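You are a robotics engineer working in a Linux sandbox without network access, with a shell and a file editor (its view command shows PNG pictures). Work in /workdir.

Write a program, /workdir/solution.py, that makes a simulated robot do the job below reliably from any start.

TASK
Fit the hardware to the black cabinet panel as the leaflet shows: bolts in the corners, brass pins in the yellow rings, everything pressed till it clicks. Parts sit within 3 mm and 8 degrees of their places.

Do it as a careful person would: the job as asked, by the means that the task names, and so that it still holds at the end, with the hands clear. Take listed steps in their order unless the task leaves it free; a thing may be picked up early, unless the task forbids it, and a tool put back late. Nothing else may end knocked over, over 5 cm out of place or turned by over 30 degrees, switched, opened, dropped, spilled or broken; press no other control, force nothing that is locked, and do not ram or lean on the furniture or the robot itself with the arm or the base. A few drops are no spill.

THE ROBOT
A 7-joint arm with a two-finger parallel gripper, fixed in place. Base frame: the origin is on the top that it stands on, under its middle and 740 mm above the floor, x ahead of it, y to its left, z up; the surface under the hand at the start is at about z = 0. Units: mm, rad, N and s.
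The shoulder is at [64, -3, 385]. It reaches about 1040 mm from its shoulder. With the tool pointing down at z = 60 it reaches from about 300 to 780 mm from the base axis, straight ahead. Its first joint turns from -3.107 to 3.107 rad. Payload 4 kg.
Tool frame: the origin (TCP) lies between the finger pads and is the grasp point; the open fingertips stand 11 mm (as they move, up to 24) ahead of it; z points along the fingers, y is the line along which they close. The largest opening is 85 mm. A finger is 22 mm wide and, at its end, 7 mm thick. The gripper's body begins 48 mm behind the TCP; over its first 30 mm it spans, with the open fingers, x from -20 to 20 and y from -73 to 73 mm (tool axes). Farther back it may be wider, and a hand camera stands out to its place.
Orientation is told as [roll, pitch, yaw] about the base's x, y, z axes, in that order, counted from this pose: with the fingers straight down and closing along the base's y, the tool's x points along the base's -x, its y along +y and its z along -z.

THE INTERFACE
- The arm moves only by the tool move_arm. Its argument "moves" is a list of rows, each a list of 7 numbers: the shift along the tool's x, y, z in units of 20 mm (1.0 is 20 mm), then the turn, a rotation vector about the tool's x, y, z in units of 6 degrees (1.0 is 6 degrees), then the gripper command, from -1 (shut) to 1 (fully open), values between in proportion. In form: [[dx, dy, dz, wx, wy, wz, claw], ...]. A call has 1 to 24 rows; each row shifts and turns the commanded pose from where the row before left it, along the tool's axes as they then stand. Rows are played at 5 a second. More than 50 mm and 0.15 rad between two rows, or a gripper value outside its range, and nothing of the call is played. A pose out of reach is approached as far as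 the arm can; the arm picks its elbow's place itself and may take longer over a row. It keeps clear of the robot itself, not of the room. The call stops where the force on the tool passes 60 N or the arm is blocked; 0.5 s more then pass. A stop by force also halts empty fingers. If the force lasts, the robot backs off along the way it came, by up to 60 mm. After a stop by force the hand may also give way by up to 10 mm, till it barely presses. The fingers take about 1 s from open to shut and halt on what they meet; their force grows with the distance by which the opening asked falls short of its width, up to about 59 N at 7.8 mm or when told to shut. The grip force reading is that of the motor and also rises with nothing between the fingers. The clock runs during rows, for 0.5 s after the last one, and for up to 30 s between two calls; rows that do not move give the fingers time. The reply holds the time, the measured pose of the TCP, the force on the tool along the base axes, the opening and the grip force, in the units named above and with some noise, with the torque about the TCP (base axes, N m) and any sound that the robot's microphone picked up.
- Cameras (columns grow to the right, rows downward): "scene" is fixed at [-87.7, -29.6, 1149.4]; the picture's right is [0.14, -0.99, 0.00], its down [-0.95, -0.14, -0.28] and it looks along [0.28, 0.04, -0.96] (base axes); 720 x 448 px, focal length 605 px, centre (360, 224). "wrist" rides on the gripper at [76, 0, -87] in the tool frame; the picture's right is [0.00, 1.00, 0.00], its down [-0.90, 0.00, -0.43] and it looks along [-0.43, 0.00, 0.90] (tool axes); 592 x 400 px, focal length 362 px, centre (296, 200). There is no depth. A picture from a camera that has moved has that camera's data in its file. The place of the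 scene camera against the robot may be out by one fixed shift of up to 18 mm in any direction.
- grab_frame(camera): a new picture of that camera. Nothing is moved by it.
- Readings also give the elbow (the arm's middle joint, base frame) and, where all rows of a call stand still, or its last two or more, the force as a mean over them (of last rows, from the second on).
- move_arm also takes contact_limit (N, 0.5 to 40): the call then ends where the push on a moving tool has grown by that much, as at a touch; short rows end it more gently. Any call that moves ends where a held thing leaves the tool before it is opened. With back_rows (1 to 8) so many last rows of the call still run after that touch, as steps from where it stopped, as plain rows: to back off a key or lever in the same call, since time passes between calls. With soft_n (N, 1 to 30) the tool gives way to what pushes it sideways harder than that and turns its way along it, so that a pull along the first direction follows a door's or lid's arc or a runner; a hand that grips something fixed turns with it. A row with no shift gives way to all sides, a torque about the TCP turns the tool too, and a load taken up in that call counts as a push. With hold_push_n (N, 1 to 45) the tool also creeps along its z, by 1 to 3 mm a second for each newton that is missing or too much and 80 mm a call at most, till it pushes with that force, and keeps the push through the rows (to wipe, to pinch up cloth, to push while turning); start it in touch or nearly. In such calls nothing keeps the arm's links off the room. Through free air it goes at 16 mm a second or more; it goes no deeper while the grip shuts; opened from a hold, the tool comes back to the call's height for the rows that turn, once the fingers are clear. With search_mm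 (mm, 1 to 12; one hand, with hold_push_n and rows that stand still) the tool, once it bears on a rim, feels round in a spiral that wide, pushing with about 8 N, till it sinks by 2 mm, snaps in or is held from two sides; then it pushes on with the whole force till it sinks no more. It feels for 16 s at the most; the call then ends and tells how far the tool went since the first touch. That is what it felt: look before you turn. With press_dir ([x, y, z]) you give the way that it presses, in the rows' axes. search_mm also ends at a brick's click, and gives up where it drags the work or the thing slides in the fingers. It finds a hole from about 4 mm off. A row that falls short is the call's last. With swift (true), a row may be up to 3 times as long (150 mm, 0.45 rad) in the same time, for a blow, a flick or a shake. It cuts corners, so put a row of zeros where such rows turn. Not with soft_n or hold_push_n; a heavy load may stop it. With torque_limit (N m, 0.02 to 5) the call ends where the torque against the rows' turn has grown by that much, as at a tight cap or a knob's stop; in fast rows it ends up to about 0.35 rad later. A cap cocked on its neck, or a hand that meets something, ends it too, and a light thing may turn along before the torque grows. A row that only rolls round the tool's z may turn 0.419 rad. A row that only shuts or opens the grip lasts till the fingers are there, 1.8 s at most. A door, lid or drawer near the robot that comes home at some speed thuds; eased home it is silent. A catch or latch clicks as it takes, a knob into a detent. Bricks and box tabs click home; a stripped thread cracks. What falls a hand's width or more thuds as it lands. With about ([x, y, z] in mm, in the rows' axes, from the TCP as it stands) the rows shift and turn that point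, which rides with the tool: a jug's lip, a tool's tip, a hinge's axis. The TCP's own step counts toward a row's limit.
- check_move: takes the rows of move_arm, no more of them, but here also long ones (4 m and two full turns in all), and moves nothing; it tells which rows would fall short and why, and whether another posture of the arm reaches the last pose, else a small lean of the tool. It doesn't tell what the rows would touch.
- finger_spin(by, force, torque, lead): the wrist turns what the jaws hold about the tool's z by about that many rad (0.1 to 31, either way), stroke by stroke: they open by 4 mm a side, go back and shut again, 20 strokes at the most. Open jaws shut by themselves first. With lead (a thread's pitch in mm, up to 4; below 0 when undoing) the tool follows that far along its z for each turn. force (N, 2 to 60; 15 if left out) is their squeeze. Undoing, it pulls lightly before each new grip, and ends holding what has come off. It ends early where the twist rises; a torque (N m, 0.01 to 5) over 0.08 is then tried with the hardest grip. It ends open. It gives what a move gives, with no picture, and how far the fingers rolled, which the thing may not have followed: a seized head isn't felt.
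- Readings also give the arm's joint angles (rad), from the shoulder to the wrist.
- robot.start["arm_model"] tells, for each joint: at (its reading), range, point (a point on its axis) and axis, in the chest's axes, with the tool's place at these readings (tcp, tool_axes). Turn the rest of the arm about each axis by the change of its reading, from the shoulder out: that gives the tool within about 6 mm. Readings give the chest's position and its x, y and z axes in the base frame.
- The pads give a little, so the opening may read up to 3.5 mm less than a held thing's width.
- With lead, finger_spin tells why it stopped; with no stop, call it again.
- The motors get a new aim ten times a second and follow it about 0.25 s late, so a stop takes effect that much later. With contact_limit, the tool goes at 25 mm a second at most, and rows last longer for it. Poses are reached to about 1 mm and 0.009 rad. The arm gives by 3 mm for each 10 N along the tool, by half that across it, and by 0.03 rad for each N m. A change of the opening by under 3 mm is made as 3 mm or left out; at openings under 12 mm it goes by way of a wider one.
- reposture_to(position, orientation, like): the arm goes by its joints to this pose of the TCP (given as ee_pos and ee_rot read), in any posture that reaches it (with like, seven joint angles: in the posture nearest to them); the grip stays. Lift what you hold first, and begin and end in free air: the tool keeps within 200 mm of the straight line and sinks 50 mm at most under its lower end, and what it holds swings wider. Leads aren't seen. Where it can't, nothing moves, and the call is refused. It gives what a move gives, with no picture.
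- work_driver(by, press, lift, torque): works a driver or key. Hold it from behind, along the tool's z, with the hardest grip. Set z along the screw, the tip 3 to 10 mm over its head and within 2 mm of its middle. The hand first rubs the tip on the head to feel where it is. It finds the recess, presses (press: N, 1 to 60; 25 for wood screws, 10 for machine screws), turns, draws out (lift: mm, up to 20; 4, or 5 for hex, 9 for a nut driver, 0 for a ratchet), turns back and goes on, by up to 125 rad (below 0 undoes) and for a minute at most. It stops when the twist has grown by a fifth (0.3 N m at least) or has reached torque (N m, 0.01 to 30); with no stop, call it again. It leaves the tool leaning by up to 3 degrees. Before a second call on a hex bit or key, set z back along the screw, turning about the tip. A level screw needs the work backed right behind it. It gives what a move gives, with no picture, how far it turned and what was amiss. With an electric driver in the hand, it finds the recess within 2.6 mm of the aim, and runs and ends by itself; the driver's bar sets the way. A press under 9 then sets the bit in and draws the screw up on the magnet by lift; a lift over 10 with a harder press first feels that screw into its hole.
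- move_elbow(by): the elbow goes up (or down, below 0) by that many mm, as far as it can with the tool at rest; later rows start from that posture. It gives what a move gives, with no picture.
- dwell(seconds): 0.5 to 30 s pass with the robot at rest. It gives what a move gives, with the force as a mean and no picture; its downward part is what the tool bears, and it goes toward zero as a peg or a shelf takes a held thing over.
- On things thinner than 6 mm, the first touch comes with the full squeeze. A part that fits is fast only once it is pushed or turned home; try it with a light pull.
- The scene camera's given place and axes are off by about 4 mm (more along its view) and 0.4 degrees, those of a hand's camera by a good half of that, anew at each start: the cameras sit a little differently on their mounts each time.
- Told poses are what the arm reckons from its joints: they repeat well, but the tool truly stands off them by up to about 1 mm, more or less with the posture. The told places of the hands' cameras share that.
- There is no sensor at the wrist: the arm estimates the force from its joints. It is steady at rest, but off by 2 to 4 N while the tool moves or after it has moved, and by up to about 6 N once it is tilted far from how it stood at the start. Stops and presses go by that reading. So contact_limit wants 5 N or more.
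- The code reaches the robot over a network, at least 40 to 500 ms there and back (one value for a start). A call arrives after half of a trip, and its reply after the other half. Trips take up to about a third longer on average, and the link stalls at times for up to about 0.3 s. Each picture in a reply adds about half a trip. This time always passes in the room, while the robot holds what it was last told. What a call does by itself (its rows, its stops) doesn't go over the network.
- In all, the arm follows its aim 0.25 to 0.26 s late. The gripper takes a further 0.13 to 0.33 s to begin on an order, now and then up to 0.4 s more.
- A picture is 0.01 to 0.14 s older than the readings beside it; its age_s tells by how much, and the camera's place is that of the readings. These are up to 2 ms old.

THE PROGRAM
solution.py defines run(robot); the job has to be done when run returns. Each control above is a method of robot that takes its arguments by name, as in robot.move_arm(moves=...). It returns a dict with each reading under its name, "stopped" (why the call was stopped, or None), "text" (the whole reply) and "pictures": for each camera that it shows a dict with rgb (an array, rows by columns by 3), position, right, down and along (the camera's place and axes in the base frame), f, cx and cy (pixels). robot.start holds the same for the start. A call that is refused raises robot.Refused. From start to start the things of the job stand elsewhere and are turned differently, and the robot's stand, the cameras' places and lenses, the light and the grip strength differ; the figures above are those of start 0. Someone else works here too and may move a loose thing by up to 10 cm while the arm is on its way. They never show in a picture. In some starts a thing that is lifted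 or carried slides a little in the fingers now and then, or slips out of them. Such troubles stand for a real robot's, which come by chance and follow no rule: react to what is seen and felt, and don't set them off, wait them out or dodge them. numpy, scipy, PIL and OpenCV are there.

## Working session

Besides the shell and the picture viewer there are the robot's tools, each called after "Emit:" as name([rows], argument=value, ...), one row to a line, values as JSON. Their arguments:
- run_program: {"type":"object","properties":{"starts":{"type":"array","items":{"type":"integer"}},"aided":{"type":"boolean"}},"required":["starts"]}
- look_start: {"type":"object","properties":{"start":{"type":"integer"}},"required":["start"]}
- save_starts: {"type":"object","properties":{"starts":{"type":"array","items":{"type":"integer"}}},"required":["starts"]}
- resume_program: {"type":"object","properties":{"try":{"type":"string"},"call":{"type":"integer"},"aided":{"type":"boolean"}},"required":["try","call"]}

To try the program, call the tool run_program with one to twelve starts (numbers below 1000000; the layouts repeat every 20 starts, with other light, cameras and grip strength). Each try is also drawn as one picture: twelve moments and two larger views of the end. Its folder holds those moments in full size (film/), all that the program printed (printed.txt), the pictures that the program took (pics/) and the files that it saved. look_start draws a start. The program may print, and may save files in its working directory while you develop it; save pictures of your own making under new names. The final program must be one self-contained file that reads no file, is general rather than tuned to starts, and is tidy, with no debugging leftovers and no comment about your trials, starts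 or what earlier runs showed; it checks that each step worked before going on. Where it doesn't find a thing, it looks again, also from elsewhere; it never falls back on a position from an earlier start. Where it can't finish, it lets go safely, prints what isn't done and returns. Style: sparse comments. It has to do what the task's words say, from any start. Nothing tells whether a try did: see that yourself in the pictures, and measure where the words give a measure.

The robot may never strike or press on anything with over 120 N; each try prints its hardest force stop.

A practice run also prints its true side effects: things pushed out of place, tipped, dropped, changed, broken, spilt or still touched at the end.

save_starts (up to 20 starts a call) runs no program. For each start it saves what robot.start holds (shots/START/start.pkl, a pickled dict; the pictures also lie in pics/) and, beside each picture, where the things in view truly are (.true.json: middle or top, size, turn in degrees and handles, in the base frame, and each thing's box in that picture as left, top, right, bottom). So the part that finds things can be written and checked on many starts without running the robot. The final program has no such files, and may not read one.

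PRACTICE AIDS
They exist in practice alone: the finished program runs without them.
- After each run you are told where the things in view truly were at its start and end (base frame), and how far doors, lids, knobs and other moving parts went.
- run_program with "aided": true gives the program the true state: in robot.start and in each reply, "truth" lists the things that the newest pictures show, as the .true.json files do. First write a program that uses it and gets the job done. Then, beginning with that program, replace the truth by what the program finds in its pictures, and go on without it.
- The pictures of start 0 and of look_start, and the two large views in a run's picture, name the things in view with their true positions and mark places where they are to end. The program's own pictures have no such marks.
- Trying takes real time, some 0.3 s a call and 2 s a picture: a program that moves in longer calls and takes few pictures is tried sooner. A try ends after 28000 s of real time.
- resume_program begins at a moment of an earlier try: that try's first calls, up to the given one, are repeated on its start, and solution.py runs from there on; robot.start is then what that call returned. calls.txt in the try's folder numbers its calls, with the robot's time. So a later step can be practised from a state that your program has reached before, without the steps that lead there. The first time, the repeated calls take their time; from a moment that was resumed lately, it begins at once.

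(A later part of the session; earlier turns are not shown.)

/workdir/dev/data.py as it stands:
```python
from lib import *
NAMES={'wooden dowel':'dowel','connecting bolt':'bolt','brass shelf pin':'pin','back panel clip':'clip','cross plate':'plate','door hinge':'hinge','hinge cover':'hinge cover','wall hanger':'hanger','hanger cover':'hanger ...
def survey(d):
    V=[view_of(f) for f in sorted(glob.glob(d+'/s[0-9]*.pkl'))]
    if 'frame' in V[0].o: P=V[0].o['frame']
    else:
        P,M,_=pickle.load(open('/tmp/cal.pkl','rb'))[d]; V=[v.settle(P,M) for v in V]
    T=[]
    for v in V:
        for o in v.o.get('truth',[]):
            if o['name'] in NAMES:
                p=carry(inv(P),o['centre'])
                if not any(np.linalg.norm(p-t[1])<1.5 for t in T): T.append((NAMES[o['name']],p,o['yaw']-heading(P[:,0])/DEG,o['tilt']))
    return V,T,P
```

```bash
cd /workdir && cat src/g_kinds.py src/h_arm.py
```

```text
# ---------------------------------------------------------------- the kit
# A part's own frame lies at the level of the panel's top when the part is fitted.

def peg(x, y, radius, depth):
    return turned(x, y, (-depth, radius - 1), (1 - depth, radius), (0, radius))


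def disc(x, y, z, radius, sides=12):
    return turned(x, y, (z, radius), sides=sides), EZ


def window(x0, x1, y, z):
    return np.array([(x0, -y, z), (x1, -y, z), (x1, y, z), (x0, y, z)]), EZ


def mirrored(outline):
    return [(x, s * y) for x, y in outline for s in (1, -1)]


SHAPES = {
    "dowel": Shape([turned(0, 0, (-12, 2.8), (-10.8, 3.9), (16.8, 3.9), (18, 2.8))]),
    "bolt": Shape([peg(0, 0, 3.9, 10), turned(0, 0, (0, 4.9), (1.6, 4.9)), turned(0, 0, (1.6, 3.9), (25.7, 3.9)),
                   turned(0, 0, (25.7, 1.8), (29.3, 1.8)),
                   turned(0, 0, (29.3, 2.3), (30.6, 3.7), (33.6, 3.7), (34.6, 2.7))]),
    "pin": Shape([peg(0, 0, 2.3, 9), turned(0, 0, (0, 4.9), (1.3, 4.9)), turned(0, 0, (1.3, 3.9), (13, 3.9), (14, 2.9))]),
    "clip": Shape([slab(-14, 14, -7, 7, 0, 16.2), peg(-8, 0, 2.3, 9), peg(8, 0, 2.3, 9)],
                  [window(2.2, 9.7, 4.3, 16.2), window(-9.7, -2.2, 4.3, 16.2)]),
    "plate": Shape([prism([(s * x, y) for x, y in mirrored([(20, 9), (22, 8.6), (23.7, 7.5), (24.8, 5.9), (25.2, 4)])
                           for s in (1, -1)], 0, 3.8),
                    slab(-6, 6, -20, 20, 0, 10.5, 1.5), peg(-16, 0, 3.8, 10), peg(16, 0, 3.8, 10)],
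                   [disc(-16, 0, 4.3, 3.6), disc(16, 0, 4.3, 3.6)]),
    "hinge": Shape([slab(-9, 9, -23.4, 25.8, 4, 18), slab(-5, 5, -13, 13, 18, 22, 1.3),
                    np.array([(x, y, z) for x in (-8.5, 8.5)
                              for y, z in ((-23.4, 18), (-38.2, 16.6), (-53.6, 11.5), (-53.6, 6), (-23.4, 4.2))]),
                    turned(0, -66.8, (-2.5, 17.5), (9.3, 17.5), sides=24), slab(-6, 6, -66.7, -53.6, 8, 11)]
                   + [prism([(s * x, y - 70.8) for x, y in mirrored([(16, 8.5), (26.2, 7.5), (28.7, 6.2), (29.7, 3.5)])],
                            8, 9.5) for s in (1, -1)],
                   [disc(0, -66.8, 9.3, 15.8, 24), disc(-24, -70.8, 9.5, 2), disc(24, -70.8, 9.5, 2), disc(0, 20, 18, 2.8)]),
    "hinge cover": Shape([slab(-8.7, 8.7, -16.8, 16.8, 18, 26.8, 0.4)]),
    "hanger": Shape([slab(-18, 18, -26, 26, 0, 18.5, 2), peg(0, -16, 4.8, 10), peg(0, 16, 4.8, 10),
                     slab(-6, 6, 26, 66.2, 6, 8.5), slab(-16, 6, 66.2, 68.8, 3, 13)]),
    "hanger cover": Shape([slab(-20.8, 20.8, -28.8, 28.8, 1, 21, 0.3)]),
}


def tilted(axis, *angles):
    return [turn(axis * a * DEG) for a in angles]


class Kind:
    """A sort of part: its colour, the ways it can lie, its homes on the board and its places on the panel."""

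    def __init__(self, name, colour, twin, lies, homes, places):
        self.name, self.colour, self.twin = name, colour, twin
        self.shape = SHAPES[name]
        self.lies = lies
        self.homes = [flat(*home) for home in homes]
        self.places = [flat(x, y, PANEL) for x, y in places]
        self.round = name in ("dowel", "bolt", "pin")
        self.all_lies = [turn(EX * tilt * DEG) @ turn(EZ * spin) for tilt in range(0, 181, 12 if self.round else 22)
                         for spin in np.linspace(0, np.pi if twin else 2 * np.pi, endpoint=False, num=1 if self.round
                                                 else int((8 if twin else 16) * np.sin(tilt * DEG) + 1))]

    def resting(self, lie, x, y, level, yaw):
        """The pose of the part as it lies on a level with its middle over a point."""
        R = turn(EZ * yaw) @ lie
        middle = R @ self.shape.middle
        return pose((x - middle[0], y - middle[1], level - (self.shape.corners @ R[2]).min()), R)


PALE, WOOD, BRASS, TEAL = range(4)
ROW = (-395, -350, -305, -260)
KINDS = [
    Kind("dowel", WOOD, True, tilted(EX, 90), [(x, -145, RACK) for x in ROW],
         [(-189, -40), (-189, 20), (189, -40), (189, 20)]),
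    Kind("bolt", PALE, False, tilted(EX, 92), [(x, -85, RACK) for x in ROW],
         [(-189, -92), (-189, 72), (189, -92), (189, 72)]),
    Kind("pin", BRASS, False, tilted(EX, 94.5), [(-400, -20, RACK), (-362, -20, RACK)], [(0, -93), (0, 66)]),
    Kind("clip", PALE, True, tilted(EX, 90, 0, 180) + tilted(EY, 90), [(-315, -20, RACK), (-258, -20, RACK)],
         [(-110, 98), (55, 98)]),
    Kind("plate", PALE, True, tilted(EX, 0, 31, 90) + tilted(EY, 47),
         [(280, -145, RACK), (380, -145, RACK)], [(-122, -93), (122, -93)]),
    Kind("hinge", PALE, False, tilted(EX, -4.5, 172) + tilted(EY, 77, -77), [(280, -0.5, 18.7), (380, -0.5, 18.7)],
         [(-122, -93), (122, -93)]),
    Kind("hinge cover", TEAL, True, tilted(EY, 0, 90), [(280, 93, 9.5), (380, 93, 9.5)], [(-122, -93), (122, -93)]),
    Kind("hanger", PALE, False, tilted(EY, 0, 35, -35, 90, -90, 180), [(-380, 60, RACK)], [(135, 66)]),
    Kind("hanger cover", PALE, True, tilted(EY, 0), [(-280, 75, 14.5)], [(135, 66)]),
]

FLOORS = np.array([block(-1200, 1200, -900, 900, -60, TABLE), block(-440, 440, -190, 140, 0, BOARD),
                   block(-200, 200, -130, 130, 0, PANEL)])
RACKS = np.array([block(-412, -243, -157, -133, 0, RACK), block(-412, -243, -97, -73, 0, RACK),
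                  block(-417, -239, -32, -8, 0, RACK), block(-392, -368, 34, 86, 0, RACK),
                  block(-297, -263, 50, 100, 0, 32)]
                 + [block(x - a, x + a, y - b, y + b, 0, z) for x in (280, 380) for y, a, b, z in (
                     (-145, 24, 9, RACK), (0, 8, 23, 22.5), (0, 5, 19, 28), (93, 8, 15, 27.5), (93, 4, 12, 31))]
                 + [block(s * x0, s * x1, t * y0, t * y1, 0, 30) for s in (1, -1) for t in (1, -1)
                    for x0, x1, y0, y1 in ((200, 208, 102, 138), (172, 208, 130, 138), (0, 25, 130, 138), (200, 208, 0, 26))])
FURNITURE = np.concatenate([FLOORS, RACKS])
FIXED = Shape([*corners_of(FURNITURE[1:])], [(slab(-200, 200, 109, 114, PANEL, PANEL)[[0, 1, 3, 2]], EZ)], 2.5)
WALL = np.array([block(-900, -630, -900, 900, 0, 1500)])


def ground(points, boxes=FURNITURE):
    """The height of the furniture under the points."""
    over = (np.abs(points[..., None, :2] - boxes[:, :2, 3]) < boxes[:, 3, :2]).all(axis=-1)
    return (over * (boxes[:, 2, 3] + boxes[:, 3, 2])).max(axis=-1)


class Part:
    def __init__(self, kind, T, score=0.0):
        self.kind, self.T, self.score = kind, T, score
        self.fitted = False

    @property
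    def middle(self):
        return carry(self.T, self.kind.shape.middle)

    @property
    def boxes(self):
        return placed(self.T, self.kind.shape.boxes)


# ---------------------------------------------------------------- moving

def steps(A, B, step=45.0):
    d, a = apart(A, B)
    n = int(max(1, np.ceil(d / step), np.ceil(a / 0.14)))
    return [between(A, B, (i + 1) / n) for i in range(n)]


def hand_boxes(gap):
    return np.concatenate([finger_boxes(gap), body_boxes(gap)])


def lowest(T, boxes):
    return corners_of(placed(T, boxes))[..., 2].min()


class Arm:
    """The robot's controls, with poses in the working frame."""

    def __init__(self, robot):
        self.robot = robot
        self.kin = Kinematics(robot.start)
        self.frame, self.mount = np.eye(4), np.eye(4)
        self.opening = 85.0
        self.clicks = self.thuds = 0
        self.read(robot.start)
        self.aim = self.T

    def adopt(self, frame, mount):
        change = inv(frame) @ self.frame
        self.T, self.aim = change @ self.T, change @ self.aim
        self.frame = self.kin.frame = frame
        self.mount = mount

    def read(self, reply):
        self.reply = reply
        R = Rotation.from_euler("xyz", reply["ee_rot"]).as_matrix() @ DOWN
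        self.T = inv(self.frame) @ pose(reply["ee_pos"], R)
        self.q = np.array(reply["joint angles"])
        self.gap = reply["finger_gap"]
        self.force = np.array(reply.get("mean force", reply["force"])) @ self.frame[:3, :3]
        heard = " ".join(line for line in reply.get("text", "").split("\n") if line.startswith("heard"))
        self.clicks += "snap" in heard or "click" in heard
        self.thuds += "thud" in heard
        return reply

    def play(self, poses, **options):
        """Runs through the poses; false if the arm stopped short."""
        rows, at = [], self.aim
        for T in poses:
            D = inv(at) @ T
            rows.append([float(v) for v in (*D[:3, 3] / 20, *turn_of(D[:3, :3]) / (6 * DEG), self.opening / 42.5 - 1)])
            at = T
        for i in range(0, len(rows), 24):
            reply = self.read(self.robot.move_arm(moves=rows[i:i + 24], **options))
            if reply["stopped"] or "out of reach" in reply["text"]:
                self.aim = self.T
                return False
        self.aim = at
        return True

    def line(self, T, step=45.0, **options):
        return self.play(steps(self.aim, T, step), **options)

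    def glide(self, T, **options):
        """Moves on to a pose, making up for how far the arm now stands off its aim."""
        return self.line(T @ inv(self.T) @ self.aim, **options)

    def grip(self, opening):
        self.opening = float(opening)
        self.play([self.aim])

    def reposture(self, T):
        """Goes by the joints to a pose in free air, with the elbow up."""
        B, q = self.frame @ T, self.kin.solve(T)
        angles = Rotation.from_matrix(B[:3, :3] @ DOWN).as_euler("xyz")
        try:
            reply = self.read(self.robot.reposture_to(position=B[:3, 3].tolist(), orientation=angles.tolist(),
                                                      like=(self.q if q is None else q).tolist()))
        except self.robot.Refused:
            return
        self.aim = self.T if reply["stopped"] else T

    def in_posture(self):
        """Whether the joints stand about as they are reckoned to."""
        q = self.kin.solve(self.aim)
        if q is None or abs(self.q[2]) > 0.4 or abs(self.q[6]) > 2.98:
            return False
        roll = (self.q - q)[[4, 6]] @ self.kin.signs[[4, 6]]
        return abs(self.q[4] - q[4]) < 1.5 and abs(roll) < 1.5

    def swing(self, A, B):
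        """Poses from A to B on a straight line in joint space."""
        qa, qb = self.kin.solve(A), self.kin.solve(B)
        Da, Db = inv(self.kin.forward(qa)) @ A, inv(self.kin.forward(qb)) @ B
        n = int(np.abs(qb - qa).sum() / 0.05) + 2
        fine = [self.kin.forward(qa + (qb - qa) * t) @ between(Da, Db, t) for t in np.linspace(0, 1, n)]
        path = [A]
        for T, after in zip(fine[1:-1], fine[2:]):
            d, a = apart(path[-1], after)
            if d > 45 or a > 0.14:
                path += steps(path[-1], T)
        return path[1:] + steps(path[-1], B)

    def raised(self, T, boxes, height):
        """An easy pose over T at which the boxes clear a height."""
        lift = EZ * max(0.0, height - lowest(T, boxes))
        outward = unit((T[:3, 3] - inv(self.frame)[:3, 3]) * (1, 1, 0))
        options = [shifted(T, lift + outward * out) for out in (0, 40, -40, 80, 120)]
        return min(options, key=lambda V: self.kin.strain(V) + np.linalg.norm(V[:2, 3] - T[:2, 3]) / 60)

    def route(self, goal, obstacles, boxes):
        def room(T):
            return clearance(placed(T, boxes), obstacles)

        best, widest = None, -np.inf
        ends = min(room(self.aim), room(goal), 12.0)
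        for height in (0, 90, 140, 200, 290, 380):
            A, B = (self.raised(T, boxes, height) if height else T for T in (self.aim, goal))
            if self.kin.solve(A) is None or self.kin.solve(B) is None:
                continue
            up, across, down = steps(self.aim, A), self.swing(A, B), steps(B, goal)
            wanted = min(20, ends + 0.15 * apart(A, B)[0] + 20 * apart(A, B)[1])
            spare = min([room(T) - wanted + 1 for T in across] + [room(T) - ends + 1 for T in up + down])
            if spare > widest:
                best, widest = (up if height else []) + across + (down if height else []), spare
            if spare >= 0:
                break
        if widest < -min(14, ends + 2):
            raise Trouble("there is no free way")
        return best

    def travel(self, goal, obstacles, load=()):
        """Takes the hand, with the boxes of its load, to a pose by a free way."""
        boxes = np.concatenate([hand_boxes(max(self.gap, self.opening)), np.reshape(load, (-1, 4, 4))])
        sorted_out = False
        for _ in range(4):
            if self.kin.solve(self.aim) is None:
                self.line(self.raised(self.aim, boxes, lowest(self.aim, boxes) + 20))
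            arrived = self.play(self.route(goal, obstacles, boxes))
            d, a = apart(self.T, goal)
            if arrived and d < 2.5 and a < 0.025 and (sorted_out or self.in_posture()):
                return
            self.aim = self.T
            if not self.in_posture():
                self.line(self.raised(self.T, boxes, 130))
                self.reposture(self.aim)
                sorted_out = True
        raise Trouble("the arm did not arrive")

    def look(self):
        picture = self.robot.grab_frame(camera="wrist")["pictures"]["wrist"]
        return View(picture, self.gap).settle(self.frame, self.mount)

    def viewpoint(self, target, distance, toward, obstacles, spread=(0, 12, 24), yaws=24):
        """An easy tool pose whose camera faces the target from about the direction toward, or None."""
        options = []
        across = unit(np.cross(toward, (0.6, 0.8, 0.01)))
        for off in spread:
            for around in np.arange(8 if off else 1) * np.pi / 4:
                z = -turn(turn(toward * around) @ across * off * DEG) @ toward
                for yaw in (np.arange(yaws) * 2 * np.pi / yaws if np.isscalar(yaws) else yaws):
                    y = np.array([np.cos(yaw), np.sin(yaw), 0])
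                    x = unit(np.cross(y, z))
                    T = pose(target - z * distance, np.column_stack([x, np.cross(z, x), z])) @ inv(CAMERA)
                    strain = self.kin.strain(T)
                    if np.isfinite(strain) and T[2, 2] < -0.2:
                        options.append((off / 10 + 2 * strain + 0.3 * np.abs(self.kin.solve(T) - self.q).max(), T))
        for _, T in sorted(options, key=lambda option: option[0]):
            if clearance(placed(T, hand_boxes(self.opening)), obstacles) > 20:
                return T
        return None
```

```bash
cd /workdir && cat src/k_grasp.py src/l_work.py
```

```text
# ---------------------------------------------------------------- choosing grasps

class Hold:
    """Two opposite faces of a part: the axis across them, their distance, and points on them."""

    def __init__(self, axis, width, across, heights):
        self.axis, self.width = axis, width
        side = np.abs(np.cross(axis, EZ))
        step = 0.5 if across[0] == across[1] else 1.5
        self.points = np.array([side * u + EZ * z for u, z in itertools.product(
            *(np.linspace(a, b, int((b - a) / step) + 1) for a, b in (across, heights)))])


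HOLDS = {
    "dowel": [Hold(EX, 7.8, (0, 0), (-10.8, 16.8))],
    "bolt": [Hold(EX, 7.8, (0, 0), (1.6, 25.7))],
    "pin": [Hold(EX, 7.8, (0, 0), (1.3, 13))],
    "clip": [Hold(EY, 14, (-14, 14), (0, 16.2)), Hold(EX, 28, (-7, 7), (0, 16.2))],
    "plate": [Hold(EX, 12, (-20, 20), (0, 9)), Hold(EY, 40, (-6, 6), (0, 9))],
    "hinge": [Hold(EX, 18, (-23.4, 25.8), (4, 18))],
    "hinge cover": [Hold(EX, 17.4, (-16.8, 16.8), (18, 26.4)), Hold(EY, 33.6, (-8.7, 8.7), (18, 26.4))],
    "hanger": [Hold(EX, 36, (-26, 26), (0, 16.5)), Hold(EY, 52, (-18, 18), (0, 16.5))],
    "hanger cover": [Hold(EX, 41.6, (-28.8, 28.8), (1, 20.5)), Hold(EY, 57.6, (-20.8, 20.8), (1, 20.5))],
}
STARTED = {"dowel": 5.0, "pin": 4.0}


class Grasp:
    """A way to take a part: its pose, the tool's pose in its frame, and how wide the fingers open."""

    def __init__(self, cost, T, G, width, opening):
        self.cost, self.T, self.G, self.width, self.opening = cost, T, G, width, opening
        self.entry = None

    @property
    def tool(self):
        return self.T @ self.G


def same_poses(kind, T):
    """The poses that look like T and lend themselves to a grasp across the part's x axis."""
    if not kind.round:
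        return [T]
    poses = []
    for end in (1, -1) if kind.twin else (1,):
        z, middle = T[:3, 2] * end, carry(T, kind.shape.middle)
        level = heading(z) + np.pi / 2 if abs(z[2]) < 0.999 else 0.0
        for yaw in level + np.arange(12) * np.pi / 12:
            x = np.array([np.cos(yaw), np.sin(yaw), 0])
            if abs(x @ z) < 0.2 and z[2] > -0.7 and (z[2] > 0.9 or yaw == level):
                R = np.column_stack([unit(x - z * (x @ z)), unit(np.cross(z, x)), z])
                poses.append(pose(middle - R @ kind.shape.middle, R))
    return poses


def pad_places(hold, R):
    """Places of the tool with these axes in a part's frame, and how poorly each holds the part."""
    across, along = hold.points @ R[:, 0], hold.points @ R[:, 2]
    a, b = (grid.ravel() for grid in np.meshgrid(
        across.mean() + np.arange(-21, 21.1, 1.5), np.arange(along.min() + 3, along.max() + 4, 0.7)))
    touch = (np.abs(across - a[:, None]) < 10.5) & (b[:, None] - along > 0.5) & (b[:, None] - along < 28)
    count = touch.sum(axis=1) + 1e-9
    centre = touch @ hold.points / count[:, None]
    spread = np.sqrt(np.maximum(touch @ np.sum(hold.points ** 2, axis=1) / count - np.sum(centre ** 2, axis=1), 1e-3))
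    depth = np.max(np.where(touch, b[:, None] - along, 0), axis=1)
    cost = (5 / spread + 2 / (depth + 0.1) + np.linalg.norm(centre[:, :2], axis=1) / 8
            + np.abs(centre @ R[:, 0] - a) / 40)
    return np.outer(a, R[:, 0]) + np.outer(b - tip_reach(hold.width), R[:, 2]), cost


def grasps(kind, T, obstacles, rest):
    """The ways to take a part at T that also keep the hand off the panel with the part at rest, best first."""
    found = []
    obstacles = nearby(obstacles, T[:3, 3], 450)
    for T, hold in itertools.product(same_poses(kind, T), HOLDS[kind.name]):
        if abs(T[2, :3] @ hold.axis) > 0.62 or abs(rest[2, :3] @ hold.axis) > 0.62:
            continue
        own = kind.shape.boxes[kind.shape.boxes[:, 3, :3] @ hold.axis + np.abs(kind.shape.boxes[:, :3, 3] @ hold.axis)
                               > hold.width / 2 + 0.15]
        for pitch, side in itertools.product(np.arange(-180, 180, 10) * DEG, (1, -1)):
            z = turn(hold.axis * pitch) @ -EZ
            R = np.column_stack([np.cross(side * hold.axis, z), side * hold.axis, z])
            leans = np.arccos(np.clip([-T[2, :3] @ z, -rest[2, :3] @ z], -1, 1))
            if leans.max() > 73 * DEG or leans.sum() > np.arccos(np.clip(T[2, :3] @ rest[2, :3], -1, 1)) + 65 * DEG:
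                continue
            places, cost = pad_places(hold, R)
            tips, body = finger_boxes(hold.width), body_boxes(hold.width + 9)
            heights = places @ rest[2, :3] - PANEL
            keep = ((heights + lowest(rest @ pose(R=R), tips) > 0.8) & (heights + lowest(rest @ pose(R=R), body) > 6)
                    & (cost < 6))
            if not keep.any():
                continue
            middle = places[keep].mean(axis=0)
            G, shifts, cost = pose(middle, R), places[keep] - middle, cost[keep] + 0.4 * leans[0] + leans[1]
            tool, moves = T @ G, shifts @ T[:3, :3].T
            spare = clearances(placed(tool, body), obstacles, moves, 20)
            cost = cost + np.where(spare > 5, 3 / np.maximum(spare, 5), np.inf)
            best = None
            for extra, penalty in ((9, 0), (5, 0.5)):
                fingers = np.concatenate([tips, finger_boxes(hold.width + extra)])
                spare = np.minimum(clearances(placed(tool, fingers), obstacles, moves, 3),
                                   clearances(placed(G, fingers), own, shifts, 3))
                total = cost + penalty + np.where(spare > 0.8, 0.5 / np.maximum(spare, 0.8), np.inf)
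                k = np.argmin(total)
                if total[k] < (best.cost if best else np.inf):
                    best = Grasp(total[k], T, shifted(G, shifts[k]), hold.width, hold.width + extra)
            if best:
                found.append(best)
    return sorted(found, key=lambda grasp: grasp.cost)


class Planner:
    """Finds grasps that the arm can reach both where a part lies and where it has to go."""

    def __init__(self, kin, obstacles):
        self.kin, self.obstacles = kin, obstacles

    def pose_cost(self, tool, opening):
        strain = self.kin.strain(tool)
        if not np.isfinite(strain):
            return np.inf
        body = clearance(placed(tool, body_boxes(opening)), self.obstacles, 20)
        if body < 5 or clearance(placed(tool, finger_boxes(opening)), self.obstacles, 3) < 0.5:
            return np.inf
        return 1.5 * strain + 3 / body

    def free(self, tool, shift, boxes, least=0.5):
        """Whether the tool with these boxes can make a straight move."""
        moves = np.outer(np.linspace(0.15, 1, 7), shift)
        return (np.isfinite(self.kin.strain(shifted(tool, shift)))
                and clearances(placed(tool, boxes), self.obstacles, moves, 3).min() > least)

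    def way_out(self, tool, opening, length=30):
        """A straight way for the open hand to or from a pose, or None."""
        for way in (-tool[:3, 2], unit(EZ - tool[:3, 2]), EZ):
            if way[2] > 0.55 and self.free(tool, way * length, hand_boxes(opening)):
                return way * length
        return None

    def pick_cost(self, grasp):
        strain = self.kin.strain(grasp.tool)
        if np.isfinite(strain) and self.free(grasp.tool, EZ * 25, hand_boxes(grasp.width)):
            grasp.entry = self.way_out(grasp.tool, grasp.opening)
        return np.inf if grasp.entry is None else grasp.cost + 1.5 * strain

    def seat(self, kind, place, G, width):
        """The cost and the pose of the easiest way round to put a part, held so, on its place."""
        count = 24 if kind.round else 2 if kind.twin else 1
        seats = [place @ flat(0, 0, 0, k * 2 * np.pi / count) for k in range(count)]
        lift = EZ * STARTED.get(kind.name, 0)
        costs = [self.pose_cost(shifted(T @ G, lift), width + 7) + 0.5 * self.kin.strain(shifted(T @ G, EZ * 40))
                 for T in seats]
        return min(costs), seats[int(np.argmin(costs))]

    def direct(self, kind, T, place):
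        """The cost and the grasp for taking a part straight to its place; no grasp if there is none."""
        best = np.inf, None
        for grasp in grasps(kind, T, self.obstacles, shifted(place, EZ * STARTED.get(kind.name, 0))):
            if grasp.cost < best[0]:
                cost = self.pick_cost(grasp)
                cost += self.seat(kind, place, grasp.G, grasp.width)[0] if cost < best[0] else 0
                best = min(best, (cost, grasp), key=lambda option: option[0])
        return best

    def staged(self, kind, T, place):
        """The cost, the grasp and the pose on the panel from which a part is easier to fit."""
        best = np.inf, None, None
        for lie in kind.lies:
            rest = kind.resting(lie, 0, 0, PANEL, 0)
            firsts = [(self.pick_cost(grasp), grasp) for grasp in grasps(kind, T, self.obstacles, rest)[:24]]
            firsts = sorted((first for first in firsts if np.isfinite(first[0])), key=lambda first: first[0])[:4]
            if not firsts:
                continue
            seconds = [(grasp.cost + self.seat(kind, place, grasp.G, grasp.width)[0], grasp)
                       for grasp in grasps(kind, rest, FLOORS, shifted(place, EZ * STARTED.get(kind.name, 0)))[:10]]
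            seconds = sorted((second for second in seconds if np.isfinite(second[0])), key=lambda second: second[0])[:3]
            for x, y, yaw in itertools.product((0, -70, 70), (-15, 20), np.arange(12) * np.pi / 6):
                spot = flat(x, y, 0, yaw)
                if clearance(placed(shifted(spot @ rest, EZ * 30), kind.shape.boxes), self.obstacles) < 20:
                    continue
                then = min([cost + self.pose_cost(spot @ grasp.tool, grasp.opening) for cost, grasp in seconds]
                           + [9 - 2 * lie[2, 2]])
                for cost, grasp in firsts:
                    if then + 0.3 * cost < best[0]:
                        cost = then + 0.3 * (cost + self.pose_cost(spot @ rest @ grasp.G, grasp.width + 7))
                        best = min(best, (cost, grasp, spot @ rest), key=lambda option: option[0])
        return best


# ---------------------------------------------------------------- fitting

# How far over its seat a part is when it first can touch, and the height of its top.
DEPTH = {"dowel": 12, "bolt": 10, "pin": 9, "clip": 9, "plate": 10, "hinge": 7, "hinge cover": 4.5,
         "hanger": 10, "hanger cover": 17.5}


def slack(view, point):
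    """How far the holes near a point show off their places; the arm's reckoning is out by that much."""
    found, places = find_holes(view, 2)
    weight = 1 / (1 + (np.linalg.norm(HOLE_TOPS[found] - point, axis=1) / 50) ** 4)
    return weight @ (view.on_level(places, PANEL) - HOLE_TOPS[found]) / (weight.sum() + 0.2)


class Fitter:
    def __init__(self, bench):
        self.bench, self.arm = bench, bench.arm
        self.part = self.held = self.width = None

    def planner(self, part):
        return Planner(self.arm.kin, self.bench.obstacles(part))

    @property
    def load(self):
        return placed(self.held, self.part.kind.shape.boxes)

    def check_grip(self):
        if not self.width - 4.5 < self.arm.gap < self.width + 2:
            raise Trouble("the part is not in the fingers")

    def pick(self, part, grasp):
        arm, shape = self.arm, part.kind.shape
        arm.opening = grasp.opening
        arm.travel(shifted(grasp.tool, grasp.entry), self.bench.obstacles())
        view, screens = arm.look(), nearby(FURNITURE, part.middle, 100)
        T = fit(shape, grasp.T, [view], stiffness((1.2, 1.2, 0.4), (0.01, 0.01, 0.04)), screens, 2.0)
        seen = support(shape, T, [view], screens)
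        log('pick',part.kind.name,'seen %.2f of %.2f'%(seen,part.score),'moved',T[:3,3]-grasp.T[:3,3],'%.1f deg'%(apart(T,grasp.T)[1]/DEG),view.name)
        if seen < 0.25 or apart(T, grasp.T)[0] > 3:
            raise Trouble("the part has moved")
        tool = T @ grasp.G
        if not (arm.line(shifted(tool, grasp.entry * 0.3), contact_limit=14) and arm.glide(tool, contact_limit=14)):
            arm.line(shifted(arm.T, grasp.entry))
            raise Trouble("the fingers met something")
        before = arm.T
        arm.grip(0)
        sh(arm,'gripped')
        offset = carry(inv(tool), before[:3, 3]) * (1, 0, 1)
        self.part, self.width, self.held = part, grasp.width, shifted(inv(grasp.G), -offset)
        self.check_grip()
        if not arm.line(shifted(arm.aim, EZ * 25), 9):
            raise Trouble("the part did not come up")
        self.check_grip()

    def look_in_hand(self):
        """Corrects how the part sits in the fingers; gives the view."""
        arm, shape = self.arm, self.part.kind.shape
        self.check_grip()
        view = arm.look()
        guess = arm.T @ self.held
        trust = stiffness((0.8, 0.15, 0.8), (0.004, 0.03, 0.004), arm.T[:3, :3])
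        T = fit(shape, guess, [view], trust, (), 2.5)
        log('inhand','%.2f>%.2f'%(support(shape,guess,[view]),support(shape,T,[view])),(T[:3,3]-guess[:3,3])@arm.T[:3,:3],turn_of(T[:3,:3]@guess[:3,:3].T)@arm.T[:3,:3]/DEG,view.name)
        keep(view,[(shape,guess),(shape,T)],carry(T,shape.middle))
        self.held = inv(arm.T) @ T
        return view

    def let_go(self):
        arm, part = self.arm, self.part
        part.T = arm.T @ self.held
        arm.line(arm.T)
        arm.grip(max(self.width + 7, 13))
        self.part = None
        way = self.planner(part).way_out(arm.T, arm.opening)
        arm.line(shifted(arm.aim, EZ * 30 if way is None else way))

    def put_down(self, rest):
        arm = self.arm
        arm.travel(shifted(rest, EZ * 20) @ inv(self.held), self.bench.obstacles(self.part), self.load)
        self.look_in_hand()
        arm.line(shifted(rest, EZ * 4) @ inv(self.held))
        self.push(arm.T[2, 3] - 4.5, 5)
        self.let_go()

    def push(self, floor, force, step=2.5):
        """Presses straight down till a click, a force or a height of the tool; true at a click."""
        arm = self.arm
        start, idle, clicks = arm.T, arm.force[2], arm.clicks
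        while arm.clicks == clicks and arm.T[2, 3] > floor + 0.4 and arm.force[2] - idle < force:
            drift = 0.7 * (start[:3, 3] - arm.T[:3, 3]) * (1, 1, 0)
            down = np.clip(min((force - arm.force[2] + idle) / 3, arm.T[2, 3] - floor), 1, step)
            going = arm.line(shifted(arm.aim, drift - EZ * down))
            log('    push h %.1f'%(arm.T[2,3]-floor),'aim %.1f'%(arm.aim[2,3]-floor),'F',np.round(arm.force-idle*EZ),'xy',(arm.T-start)[:2,3],'gap',arm.gap)
            if not going or arm.aim[2, 3] < floor - force / 2:
                break
        return arm.clicks > clicks

    def insert(self, place, force):
        arm, kind = self.arm, self.part.kind
        cost, seat = self.planner(self.part).seat(kind, place, inv(self.held), self.width)
        depth = DEPTH[kind.name]
        arm.travel(shifted(seat, EZ * (depth + 20)) @ inv(self.held), self.bench.obstacles(self.part), self.load)
        off = slack(self.look_in_hand(), place[:3, 3])
        log('slack',off)
        tool = shifted(seat, off) @ inv(self.held)
        for height in (depth + 9, depth + 4, depth + 1.5):
            arm.glide(shifted(tool, EZ * height))
            log('   glide',arm.T[:3,3]-tool[:3,3],'%.3f'%apart(arm.T,tool)[1],np.round(arm.force))
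        lift = max(0, PANEL + 0.5 - lowest(tool, finger_boxes(self.width)))
        log('floor lift %.1f'%lift,'lean %.0f'%(np.arccos(-tool[2,2])/DEG))
        clicked = self.push(tool[2, 3] + lift - 0.5, force, 1.5)
        self.let_go()
        return clicked

    def press(self, part, place):
        """Presses the part home with the tips of the shut fingers; true at a click."""
        arm, planner = self.arm, self.planner(part)
        top = carry(place, EZ * part.kind.shape.corners[:, 2].max())
        options = []
        for yaw, lean in itertools.product(np.arange(24) * np.pi / 12, np.array([0, 6, -6, 12, -12, 18, -18, 27, -27]) * DEG):
            R = tool_axes(yaw, lean)
            tool = pose(top - R @ (-10.5 * np.sign(lean), 0, tip_reach(0)), R)
            cost = abs(lean) * 6 + planner.pose_cost(tool, 0) + arm.kin.strain(shifted(tool, EZ * 40))
            if np.isfinite(cost):
                options.append((cost + 0.1 * np.abs(arm.kin.solve(tool) - arm.q).max(), tool))
        if not options:
            raise Trouble("the part can't be pressed")
        tool = min(options, key=lambda option: option[0])[1]
        arm.opening = 0.0
        depth = DEPTH[part.kind.name]
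        arm.travel(shifted(tool, EZ * (depth + 18)), self.bench.obstacles())
        arm.grip(0)
        for height in (depth + 7, depth + 1.5):
            arm.glide(shifted(tool, EZ * height))
        log('press lean %.0f'%(np.arccos(-tool[2,2])/DEG),arm.T[:3,3]-tool[:3,3])
        clicked = self.push(tool[2, 3] - 1.5, 50)
        arm.line(shifted(tool, EZ * 35))
        return clicked
```

```bash
cd /workdir && cat src/j_bench.py dev/common.py dev/x1.py dev/t_plan.py dev/lib.py
```

```text
# ---------------------------------------------------------------- the workplace

LEAFLET_LEAN = 27 * DEG
SURVEY = [(450, 110), (300, 110), (100, 110), (-100, 110), (-300, 120), (-440, 120), (-440, -20), (-300, -20),
          (-440, -160), (-300, -160), (-100, -150), (100, -150), (300, -160), (450, -160), (450, -20), (300, -20)]
WIDE_SURVEY = [(x, y) for n, y in enumerate((190, 60, -70, -200, -310))
               for x in range(-490, 531, 145)[::(-1) ** n] if abs(x) > 220 or -250 < y < 150]


def is_home(part):
    return any(apart(part.T, home)[0] < 4 and part.T[2, 2] > 0.99 for home in part.kind.homes)


def find_leaflet(views):
    """The room that the standing leaflet takes, from its light border; all of the back if it is not seen."""
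    rim = [(s, 0, 0, 1) for s in range(-200, 201, 40)] + [
        (side * 210, t, -side, 0) for side in (1, -1) for t in range(10, 130, 20)]
    rim = np.array(rim, float)
    up = np.array([0, np.sin(LEAFLET_LEAN), np.cos(LEAFLET_LEAN)])
    pairs = np.array([np.outer(rim[:, 0] + d * rim[:, 2], EX) + np.outer(rim[:, 1] + d * rim[:, 3], up) for d in (4, -7)])
    feet = np.array([(x, y, 0) for x in range(-180, 181, 4) for y in range(148, 240, 3)], float)
    best = (0.35, None)
    for yaw in np.arange(-6, 7, 2) * DEG:
        points = feet[:, None, None] + pairs @ turn(EZ * yaw).T
        total, count = np.zeros((2, len(feet), len(rim)))
        for view in views:
            uv = view.project(points)
            light, shown = sample(view.soft[..., 2], uv), view.shows(uv).all(axis=1)
            total += shown * ramp((light[:, 0] + 10) / (light[:, 1] + 10), 1.2, 2)
            count += shown
        score = (total / (count + 0.3)).mean(axis=1)
        if score.max() > best[0]:
            best = score.max(), flat(*feet[np.argmax(score)], yaw)
    foot, half = (flat(0, 155, 0), 340) if best[1] is None else (best[1], 214)
    return placed(foot @ pose(R=turn(EX * -LEAFLET_LEAN)), block(-half, half, -4, 90, 0, 302))


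class Bench:
    """What is known about the things around the robot, and the looking that keeps it true."""

    def __init__(self, arm):
        self.arm = arm
        self.parts, self.refuted = [], []
        self.find_panel()

    def find_panel(self):
        arm = self.arm
        self.fixed = np.concatenate([ROBOT_STAND, [block(-2000, 2000, -2000, 2000, -50, 280)]])
        arm.line(shifted(arm.aim, EZ * max(0, 380 - arm.aim[2, 3])))
        for x, y in ((330, 0), (330, -170), (330, 170), (220, -300), (220, 300), (460, 0)):
            overview = self.look_at(np.array([x, y, PANEL]), 520, EZ)
            frame = overview and match_panel(overview)
            if frame is not None:
                break
        else:
            raise Trouble("the panel was not found")
        views = [overview]
        self.adopt(frame, np.eye(4), views)
        for x, yaw in ((-70, 90), (-60, 0), (0, 270), (60, 180), (70, 90)):
            views.append(self.look_at(np.array([x, 0, PANEL]), 280, EZ, yaws=(yaw + np.arange(-45, 46, 15)) * DEG))
        views = [view for view in views if view]
        self.adopt(*calibrate(views, frame), views)
        self.cast = colour_cast(views)

    def adopt(self, frame, mount, views):
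        self.arm.adopt(frame, mount)
        self.tall = np.concatenate([find_leaflet([view.settle(frame, mount) for view in views]),
                                    placed(inv(frame), ROBOT_STAND)])
        self.fixed = np.concatenate([FURNITURE, WALL, self.tall])

    def others(self, but=None):
        return np.concatenate([np.zeros((0, 4, 4))] + [part.boxes for part in self.parts if part is not but])

    def obstacles(self, but=None):
        return np.concatenate([self.fixed, self.others(but)])

    def loose(self, kind):
        return [part for part in self.parts if part.kind is kind and not part.fitted]

    def look_at(self, target, distance, toward, **options):
        """A view of a point from about a given direction, or None if the arm can't get there."""
        obstacles = self.obstacles()
        T = self.arm.viewpoint(target, distance, toward, obstacles, **options)
        if T is None:
            return None
        try:
            self.arm.travel(T, obstacles)
        except Trouble:
            return None
        return self.arm.look()

    def survey(self, spots, height=260):
        self.arm.opening = 85.0
        views = [self.look_at(np.array([x, y, BOARD]), height, EZ, spread=(0, 12, 24, 34)) for x, y in spots]
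        return [view.ignore(self.tall) for view in views if view]

    def close_views(self, point, distance=175, count=2):
        """Views of a point from different sides."""
        self.arm.opening = 85.0
        views, first = [], heading(self.arm.T[:3, 0])
        for azimuth in first + np.array([0, 120, -120, 60, -60, 180]) * DEG:
            toward = turn(EZ * azimuth) @ turn(EY * 27 * DEG) @ EZ
            if len(views) < count and all(unit(view.eye - point) @ toward < 0.93 for view in views):
                view = self.look_at(point, distance, toward, spread=(0, 12, 22))
                if view and not hidden(point[None], view.eye, *box_planes(self.tall))[0]:
                    views.append(view.ignore(self.tall))
        return views

    def locate(self, part):
        """Measures from close by how a loose part lies; if it is not there, it is struck off."""
        kind, middle = part.kind, part.middle
        views = self.close_views(middle, 150 + kind.shape.radius)
        self.parts.remove(part)
        if not views:
            return False
        best = examine(kind, part.T, views, self.cast)
        if best.score < 0.6:
            best = polish(best, views, self.cast)
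        if best.score < SURE or overlap(best, self.parts):
            rivals = discover(views, self.cast, middle[:2] - 55, middle[:2] + 55, {kind: 1}, self.parts)
            best = max(rivals + [best] * (not overlap(best, self.parts)), key=lambda rival: rival.score, default=None)
        if best is None or best.score < CLOSE_ENOUGH:
            self.refuted.append(part)
            return False
        part.T, part.score = best.T, best.score
        self.parts.append(part)
        return np.linalg.norm(part.middle - middle) < 25 or self.locate(part)

    def missing(self):
        counts = {kind: len(kind.places) - sum(part.kind is kind for part in self.parts) for kind in KINDS}
        return {kind: count for kind, count in counts.items() if count > 0}

    def search(self, spots, height=260):
        """Looks for the missing parts from over the spots, and at the doubtful finds from close by."""
        views = self.survey(spots, height)
        low, high = np.min(spots, axis=0) - 120, np.max(spots, axis=0) + 120
        self.refuted = []
        for _ in range(4):
            found = discover(views, self.cast, low, high, self.missing(), self.parts, self.refuted) if views else []
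            self.parts += found
            sure = [part.score > 0.52 or is_home(part) or self.locate(part) for part in found]
            if all(sure):
                break

    def search_near(self, point):
        """Looks for missing parts around a point, then all over, then all over from elsewhere."""
        x, y = np.clip(point[:2], (-430, -170), (440, 110))
        before = sum(self.missing().values())
        for spots, height in (([(x + dx, y + dy) for dx, dy in ((-60, -50), (60, -50), (60, 50), (-60, 50))], 250),
                              (SURVEY + [(-100, -20), (100, -20)], 260), (WIDE_SURVEY, 230)):
            if sum(self.missing().values()) >= before:
                self.search(spots, height)


import pickle,time,os
np.set_printoptions(suppress=True,precision=1,linewidth=160,floatmode='fixed')
def extra(o):
    return [l for l in o['text'].split('\n') if l.split(':')[0] not in ('mean force','time','ee_pos','ee_rot','force','ft_torque','finger_gap','grip_force','joint angles','elbow','chest position','chest axes',"joints allow a turn about the tool's z of",'stops so far')]
LOG=open('log.txt','w')
def log(*a): print(*a,file=LOG,flush=True)
def sh(a,tag):
    o=a.reply
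    log(tag,o['time'],np.round(a.T[:3,3],1),'err',np.round(a.T[:3,3]-a.aim[:3,3],1),round(apart(a.T,a.aim)[1],3),'F',np.round(a.force,1),'gap',o['finger_gap'],o['grip_force'],o['stopped'] or '',extra(o) or '')
COUNT=[0]; TAG=['c']
def _look(a):
    o=a.robot.grab_frame(camera='wrist'); o.update(T=a.T,gap=a.gap,q=a.q,frame=a.frame,mount=a.mount)
    name=f'{TAG[0]}{COUNT[0]:03d}'; COUNT[0]+=1
    pickle.dump(o,open(f'{name}.pkl','wb'))
    v=View(o['pictures']['wrist'],a.gap).settle(a.frame,a.mount); v.name=name; v.truth=o.get('truth'); v.frame=a.frame; return v
Arm.look=_look
def keep(view,items,centre):
    pickle.dump(([(next(n for n,x in SHAPES.items() if x is s),T) for s,T in items],centre),open(view.name+'.ov','wb'))
_read=Arm.read
def _r(a,reply):
    _read(a,reply)
    if 'text' in reply and COUNT[0] and extra(reply): log('   !',reply['time'],np.round(a.T[:3,3],1),np.round(a.force),[e[:150] for e in extra(reply)])
    return reply
Arm.read=_r
_rep=Arm.reposture
def _p(a,T):
    log('   reposture',np.round(a.q,1),a.kin.solve(T)); _rep(a,T)
Arm.reposture=_p
NAMES={'wooden dowel':'dowel','connecting bolt':'bolt','brass shelf pin':'pin','back panel clip':'clip','cross plate':'plate','door hinge':'hinge','hinge cover':'hinge cover','wall hanger':'hanger','hanger cover':'hanger cover'}
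def truth_near(view,kind,point):
    T=[(carry(inv(view.frame),t['centre']),t['tilt'],t['yaw']-heading(view.frame[:,0])/DEG) for t in view.truth or [] if NAMES.get(t['name'])==kind.name]
    return min(T,key=lambda t:np.linalg.norm(t[0]-point),default=None)
_loc=Bench.locate
def _l(b,part):
    m,s,n=part.middle,part.score,COUNT[0]; r=_loc(b,part)
    log('locate',part.kind.name,m,'%.2f'%s,'->',r,part.middle,'%.2f'%part.score,'tilt %.0f'%(np.arccos(part.T[2,2])/DEG),'views',n,COUNT[0]-1); return r
Bench.locate=_l
def check(f,part,place,tag):
    b=f.bench; p=carry(place,part.kind.shape.middle)
    V=b.close_views(p,170)
    T=fit(part.kind.shape,shifted(place,EZ*(0 if tag=='clicked' else 4)),V,stiffness(3,0.1),FLOORS,4)
    t=truth_near(V[0],part.kind,p)
    log('CHECK',tag,part.kind.name,'fit',T[:3,3]-place[:3,3],'tilt %.1f'%(np.arccos(T[2,2])/DEG),'%.2f'%support(part.kind.shape,T,V,FLOORS),'truth',t and (t[0]-p,t[1],round(t[2])),V[0].name)
    for v in V: keep(v,[(part.kind.shape,T)],p)
    part.T=T
def run(robot):
    a=Arm(robot); b=Bench(a); TAG[0]='s'; b.search(SURVEY); TAG[0]='w'; f=Fitter(b)
    log('missing',[k.name for k in b.missing()])
    for kind in KINDS:
      for place in kind.places[WHICH[kind.name]]:
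        log('=====',kind.name,place[:2,3])
        try:
            part=sorted(b.loose(kind),key=lambda p:-p.T[2,2] if not kind.name=='clip' else p.T[2,2])[0]
            for n in range(3):
                if not b.locate(part): raise Trouble('lost')
                pl=f.planner(part); c,g=pl.direct(kind,part.T,place)
                c2,g2,rest=pl.staged(kind,part.T,place) if c>4.5 else (99,None,None)
                log('plan %.1f %.1f'%(c,c2))
                if c<c2+1.0: break
                if g2 is None: raise Trouble('no plan')
                f.pick(part,g2); f.put_down(rest)
            f.pick(part,g); lean=np.arccos(-g.G[2,2])
            ok=f.insert(place,25 if g.cost<3.5 else 8)
            check(f,part,place,'clicked' if ok else 'started')
            if not ok:
                ok=f.press(part,place); check(f,part,place,'clicked' if ok else 'pressed')
            part.fitted=True
        except Trouble as e:
            log('TROUBLE',e); a.grip(50); a.line(shifted(a.aim,EZ*40)); f.part=None
WHICH={k.name:slice(0,1) for k in KINDS}
from data import *
K={k.name:k for k in KINDS}
st=pickle.load(open(sorted(glob.glob('/workdir/shots/*/start.pkl'))[0],'rb'))
def scene(d):
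    d=glob.glob('/workdir/runs/01[89]_start'+d)[0]; F=pickle.load(open(d+'/found.pk','rb')); P,leaf=F[-2][1],F[-1][1]
    parts=[Part(K[n],T,s) for n,T,s in F[:-2]]; kin=Kinematics(st); kin.frame=P
    return parts,kin,np.concatenate([FURNITURE,WALL,leaf,placed(inv(P),ROBOT_STAND)])
lean=lambda T:int(round(np.arccos(-T[2,2])/DEG))*(1 if T[2,0]>-0.01 else -1)
if __name__=='__main__':
  for d in sys.argv[1:]:
    parts,kin,fixed=scene(d); t=time.time(); line=d
    for kind in KINDS:
        line+=' '+kind.name[:2]+kind.name[6:8].strip()+':'
        for part,place in zip([p for p in parts if p.kind is kind],kind.places):
            pl=Planner(kin,np.concatenate([fixed]+[p.boxes for p in parts if p is not part]))
            c,g=pl.direct(kind,part.T,place)
            line+=' %.1f'%c
            if g is not None:
                a,b=lean(g.tool),lean(pl.seat(kind,place,g.G,g.width)[1]@g.G)
                if abs(a)>6 or b: line+='(%d,%d)'%(a,b)
            if c>4.5:
                c,g,T=pl.staged(kind,part.T,place); line+='>%.1f'%c
            part.T=place
    print(line,'%.0fs'%(time.time()-t),flush=True)
import glob,sys,os,pickle,time
sys.path.insert(0,'/workdir/dev')
from pk import *
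for _f in sorted(glob.glob('/workdir/src/[a-z]_*.py')): exec(compile(open(_f).read(),_f,'exec'))
np.set_printoptions(suppress=True,precision=2,linewidth=160)
def view_of(f):
    p=load(f); v=View(p,p['o'].get('gap',85));
    if "frame" in p["o"]: v.settle(p["o"]["frame"],p["o"]["mount"])
    v.o=p['o']; v.name=os.path.basename(f)[:-4]; return v
def show(img,out='/tmp/a.png',sc=1):
    img=np.clip(img,0,255).astype(np.uint8)
    if sc!=1: img=cv2.resize(img,None,fx=sc,fy=sc,interpolation=cv2.INTER_CUBIC)
    Image.fromarray(img).save(out)
def overlay(v,items,centre,half=60,sc=3,boxes=(),dots=True):
    c=np.round(v.project(centre)).astype(int); M=np.array([[sc,0,-(c[0]-half)*sc+(sc-1)/2],[0,sc,-(c[1]-half)*sc+(sc-1)/2]],float)
    im=cv2.warpAffine(v.rgb,M,(int(2*half*sc),int(2*half*sc)),flags=cv2.INTER_CUBIC)
    im=bright(np.clip(im,0,255)).copy(); cols=[(255,0,0),(0,0,255),(255,0,255),(0,200,0)]
    for k,(shape,T) in enumerate(items):
        _,p,uv,n,w=shape.edges(T,v,box_planes(boxes) if len(boxes) else None)
        for q in uv@M[:,:2].T+M[:,2]: cv2.circle(im,tuple(np.round(q*8).astype(int).tolist()),6,cols[k%4],-1,cv2.LINE_AA,3)
    return im
```

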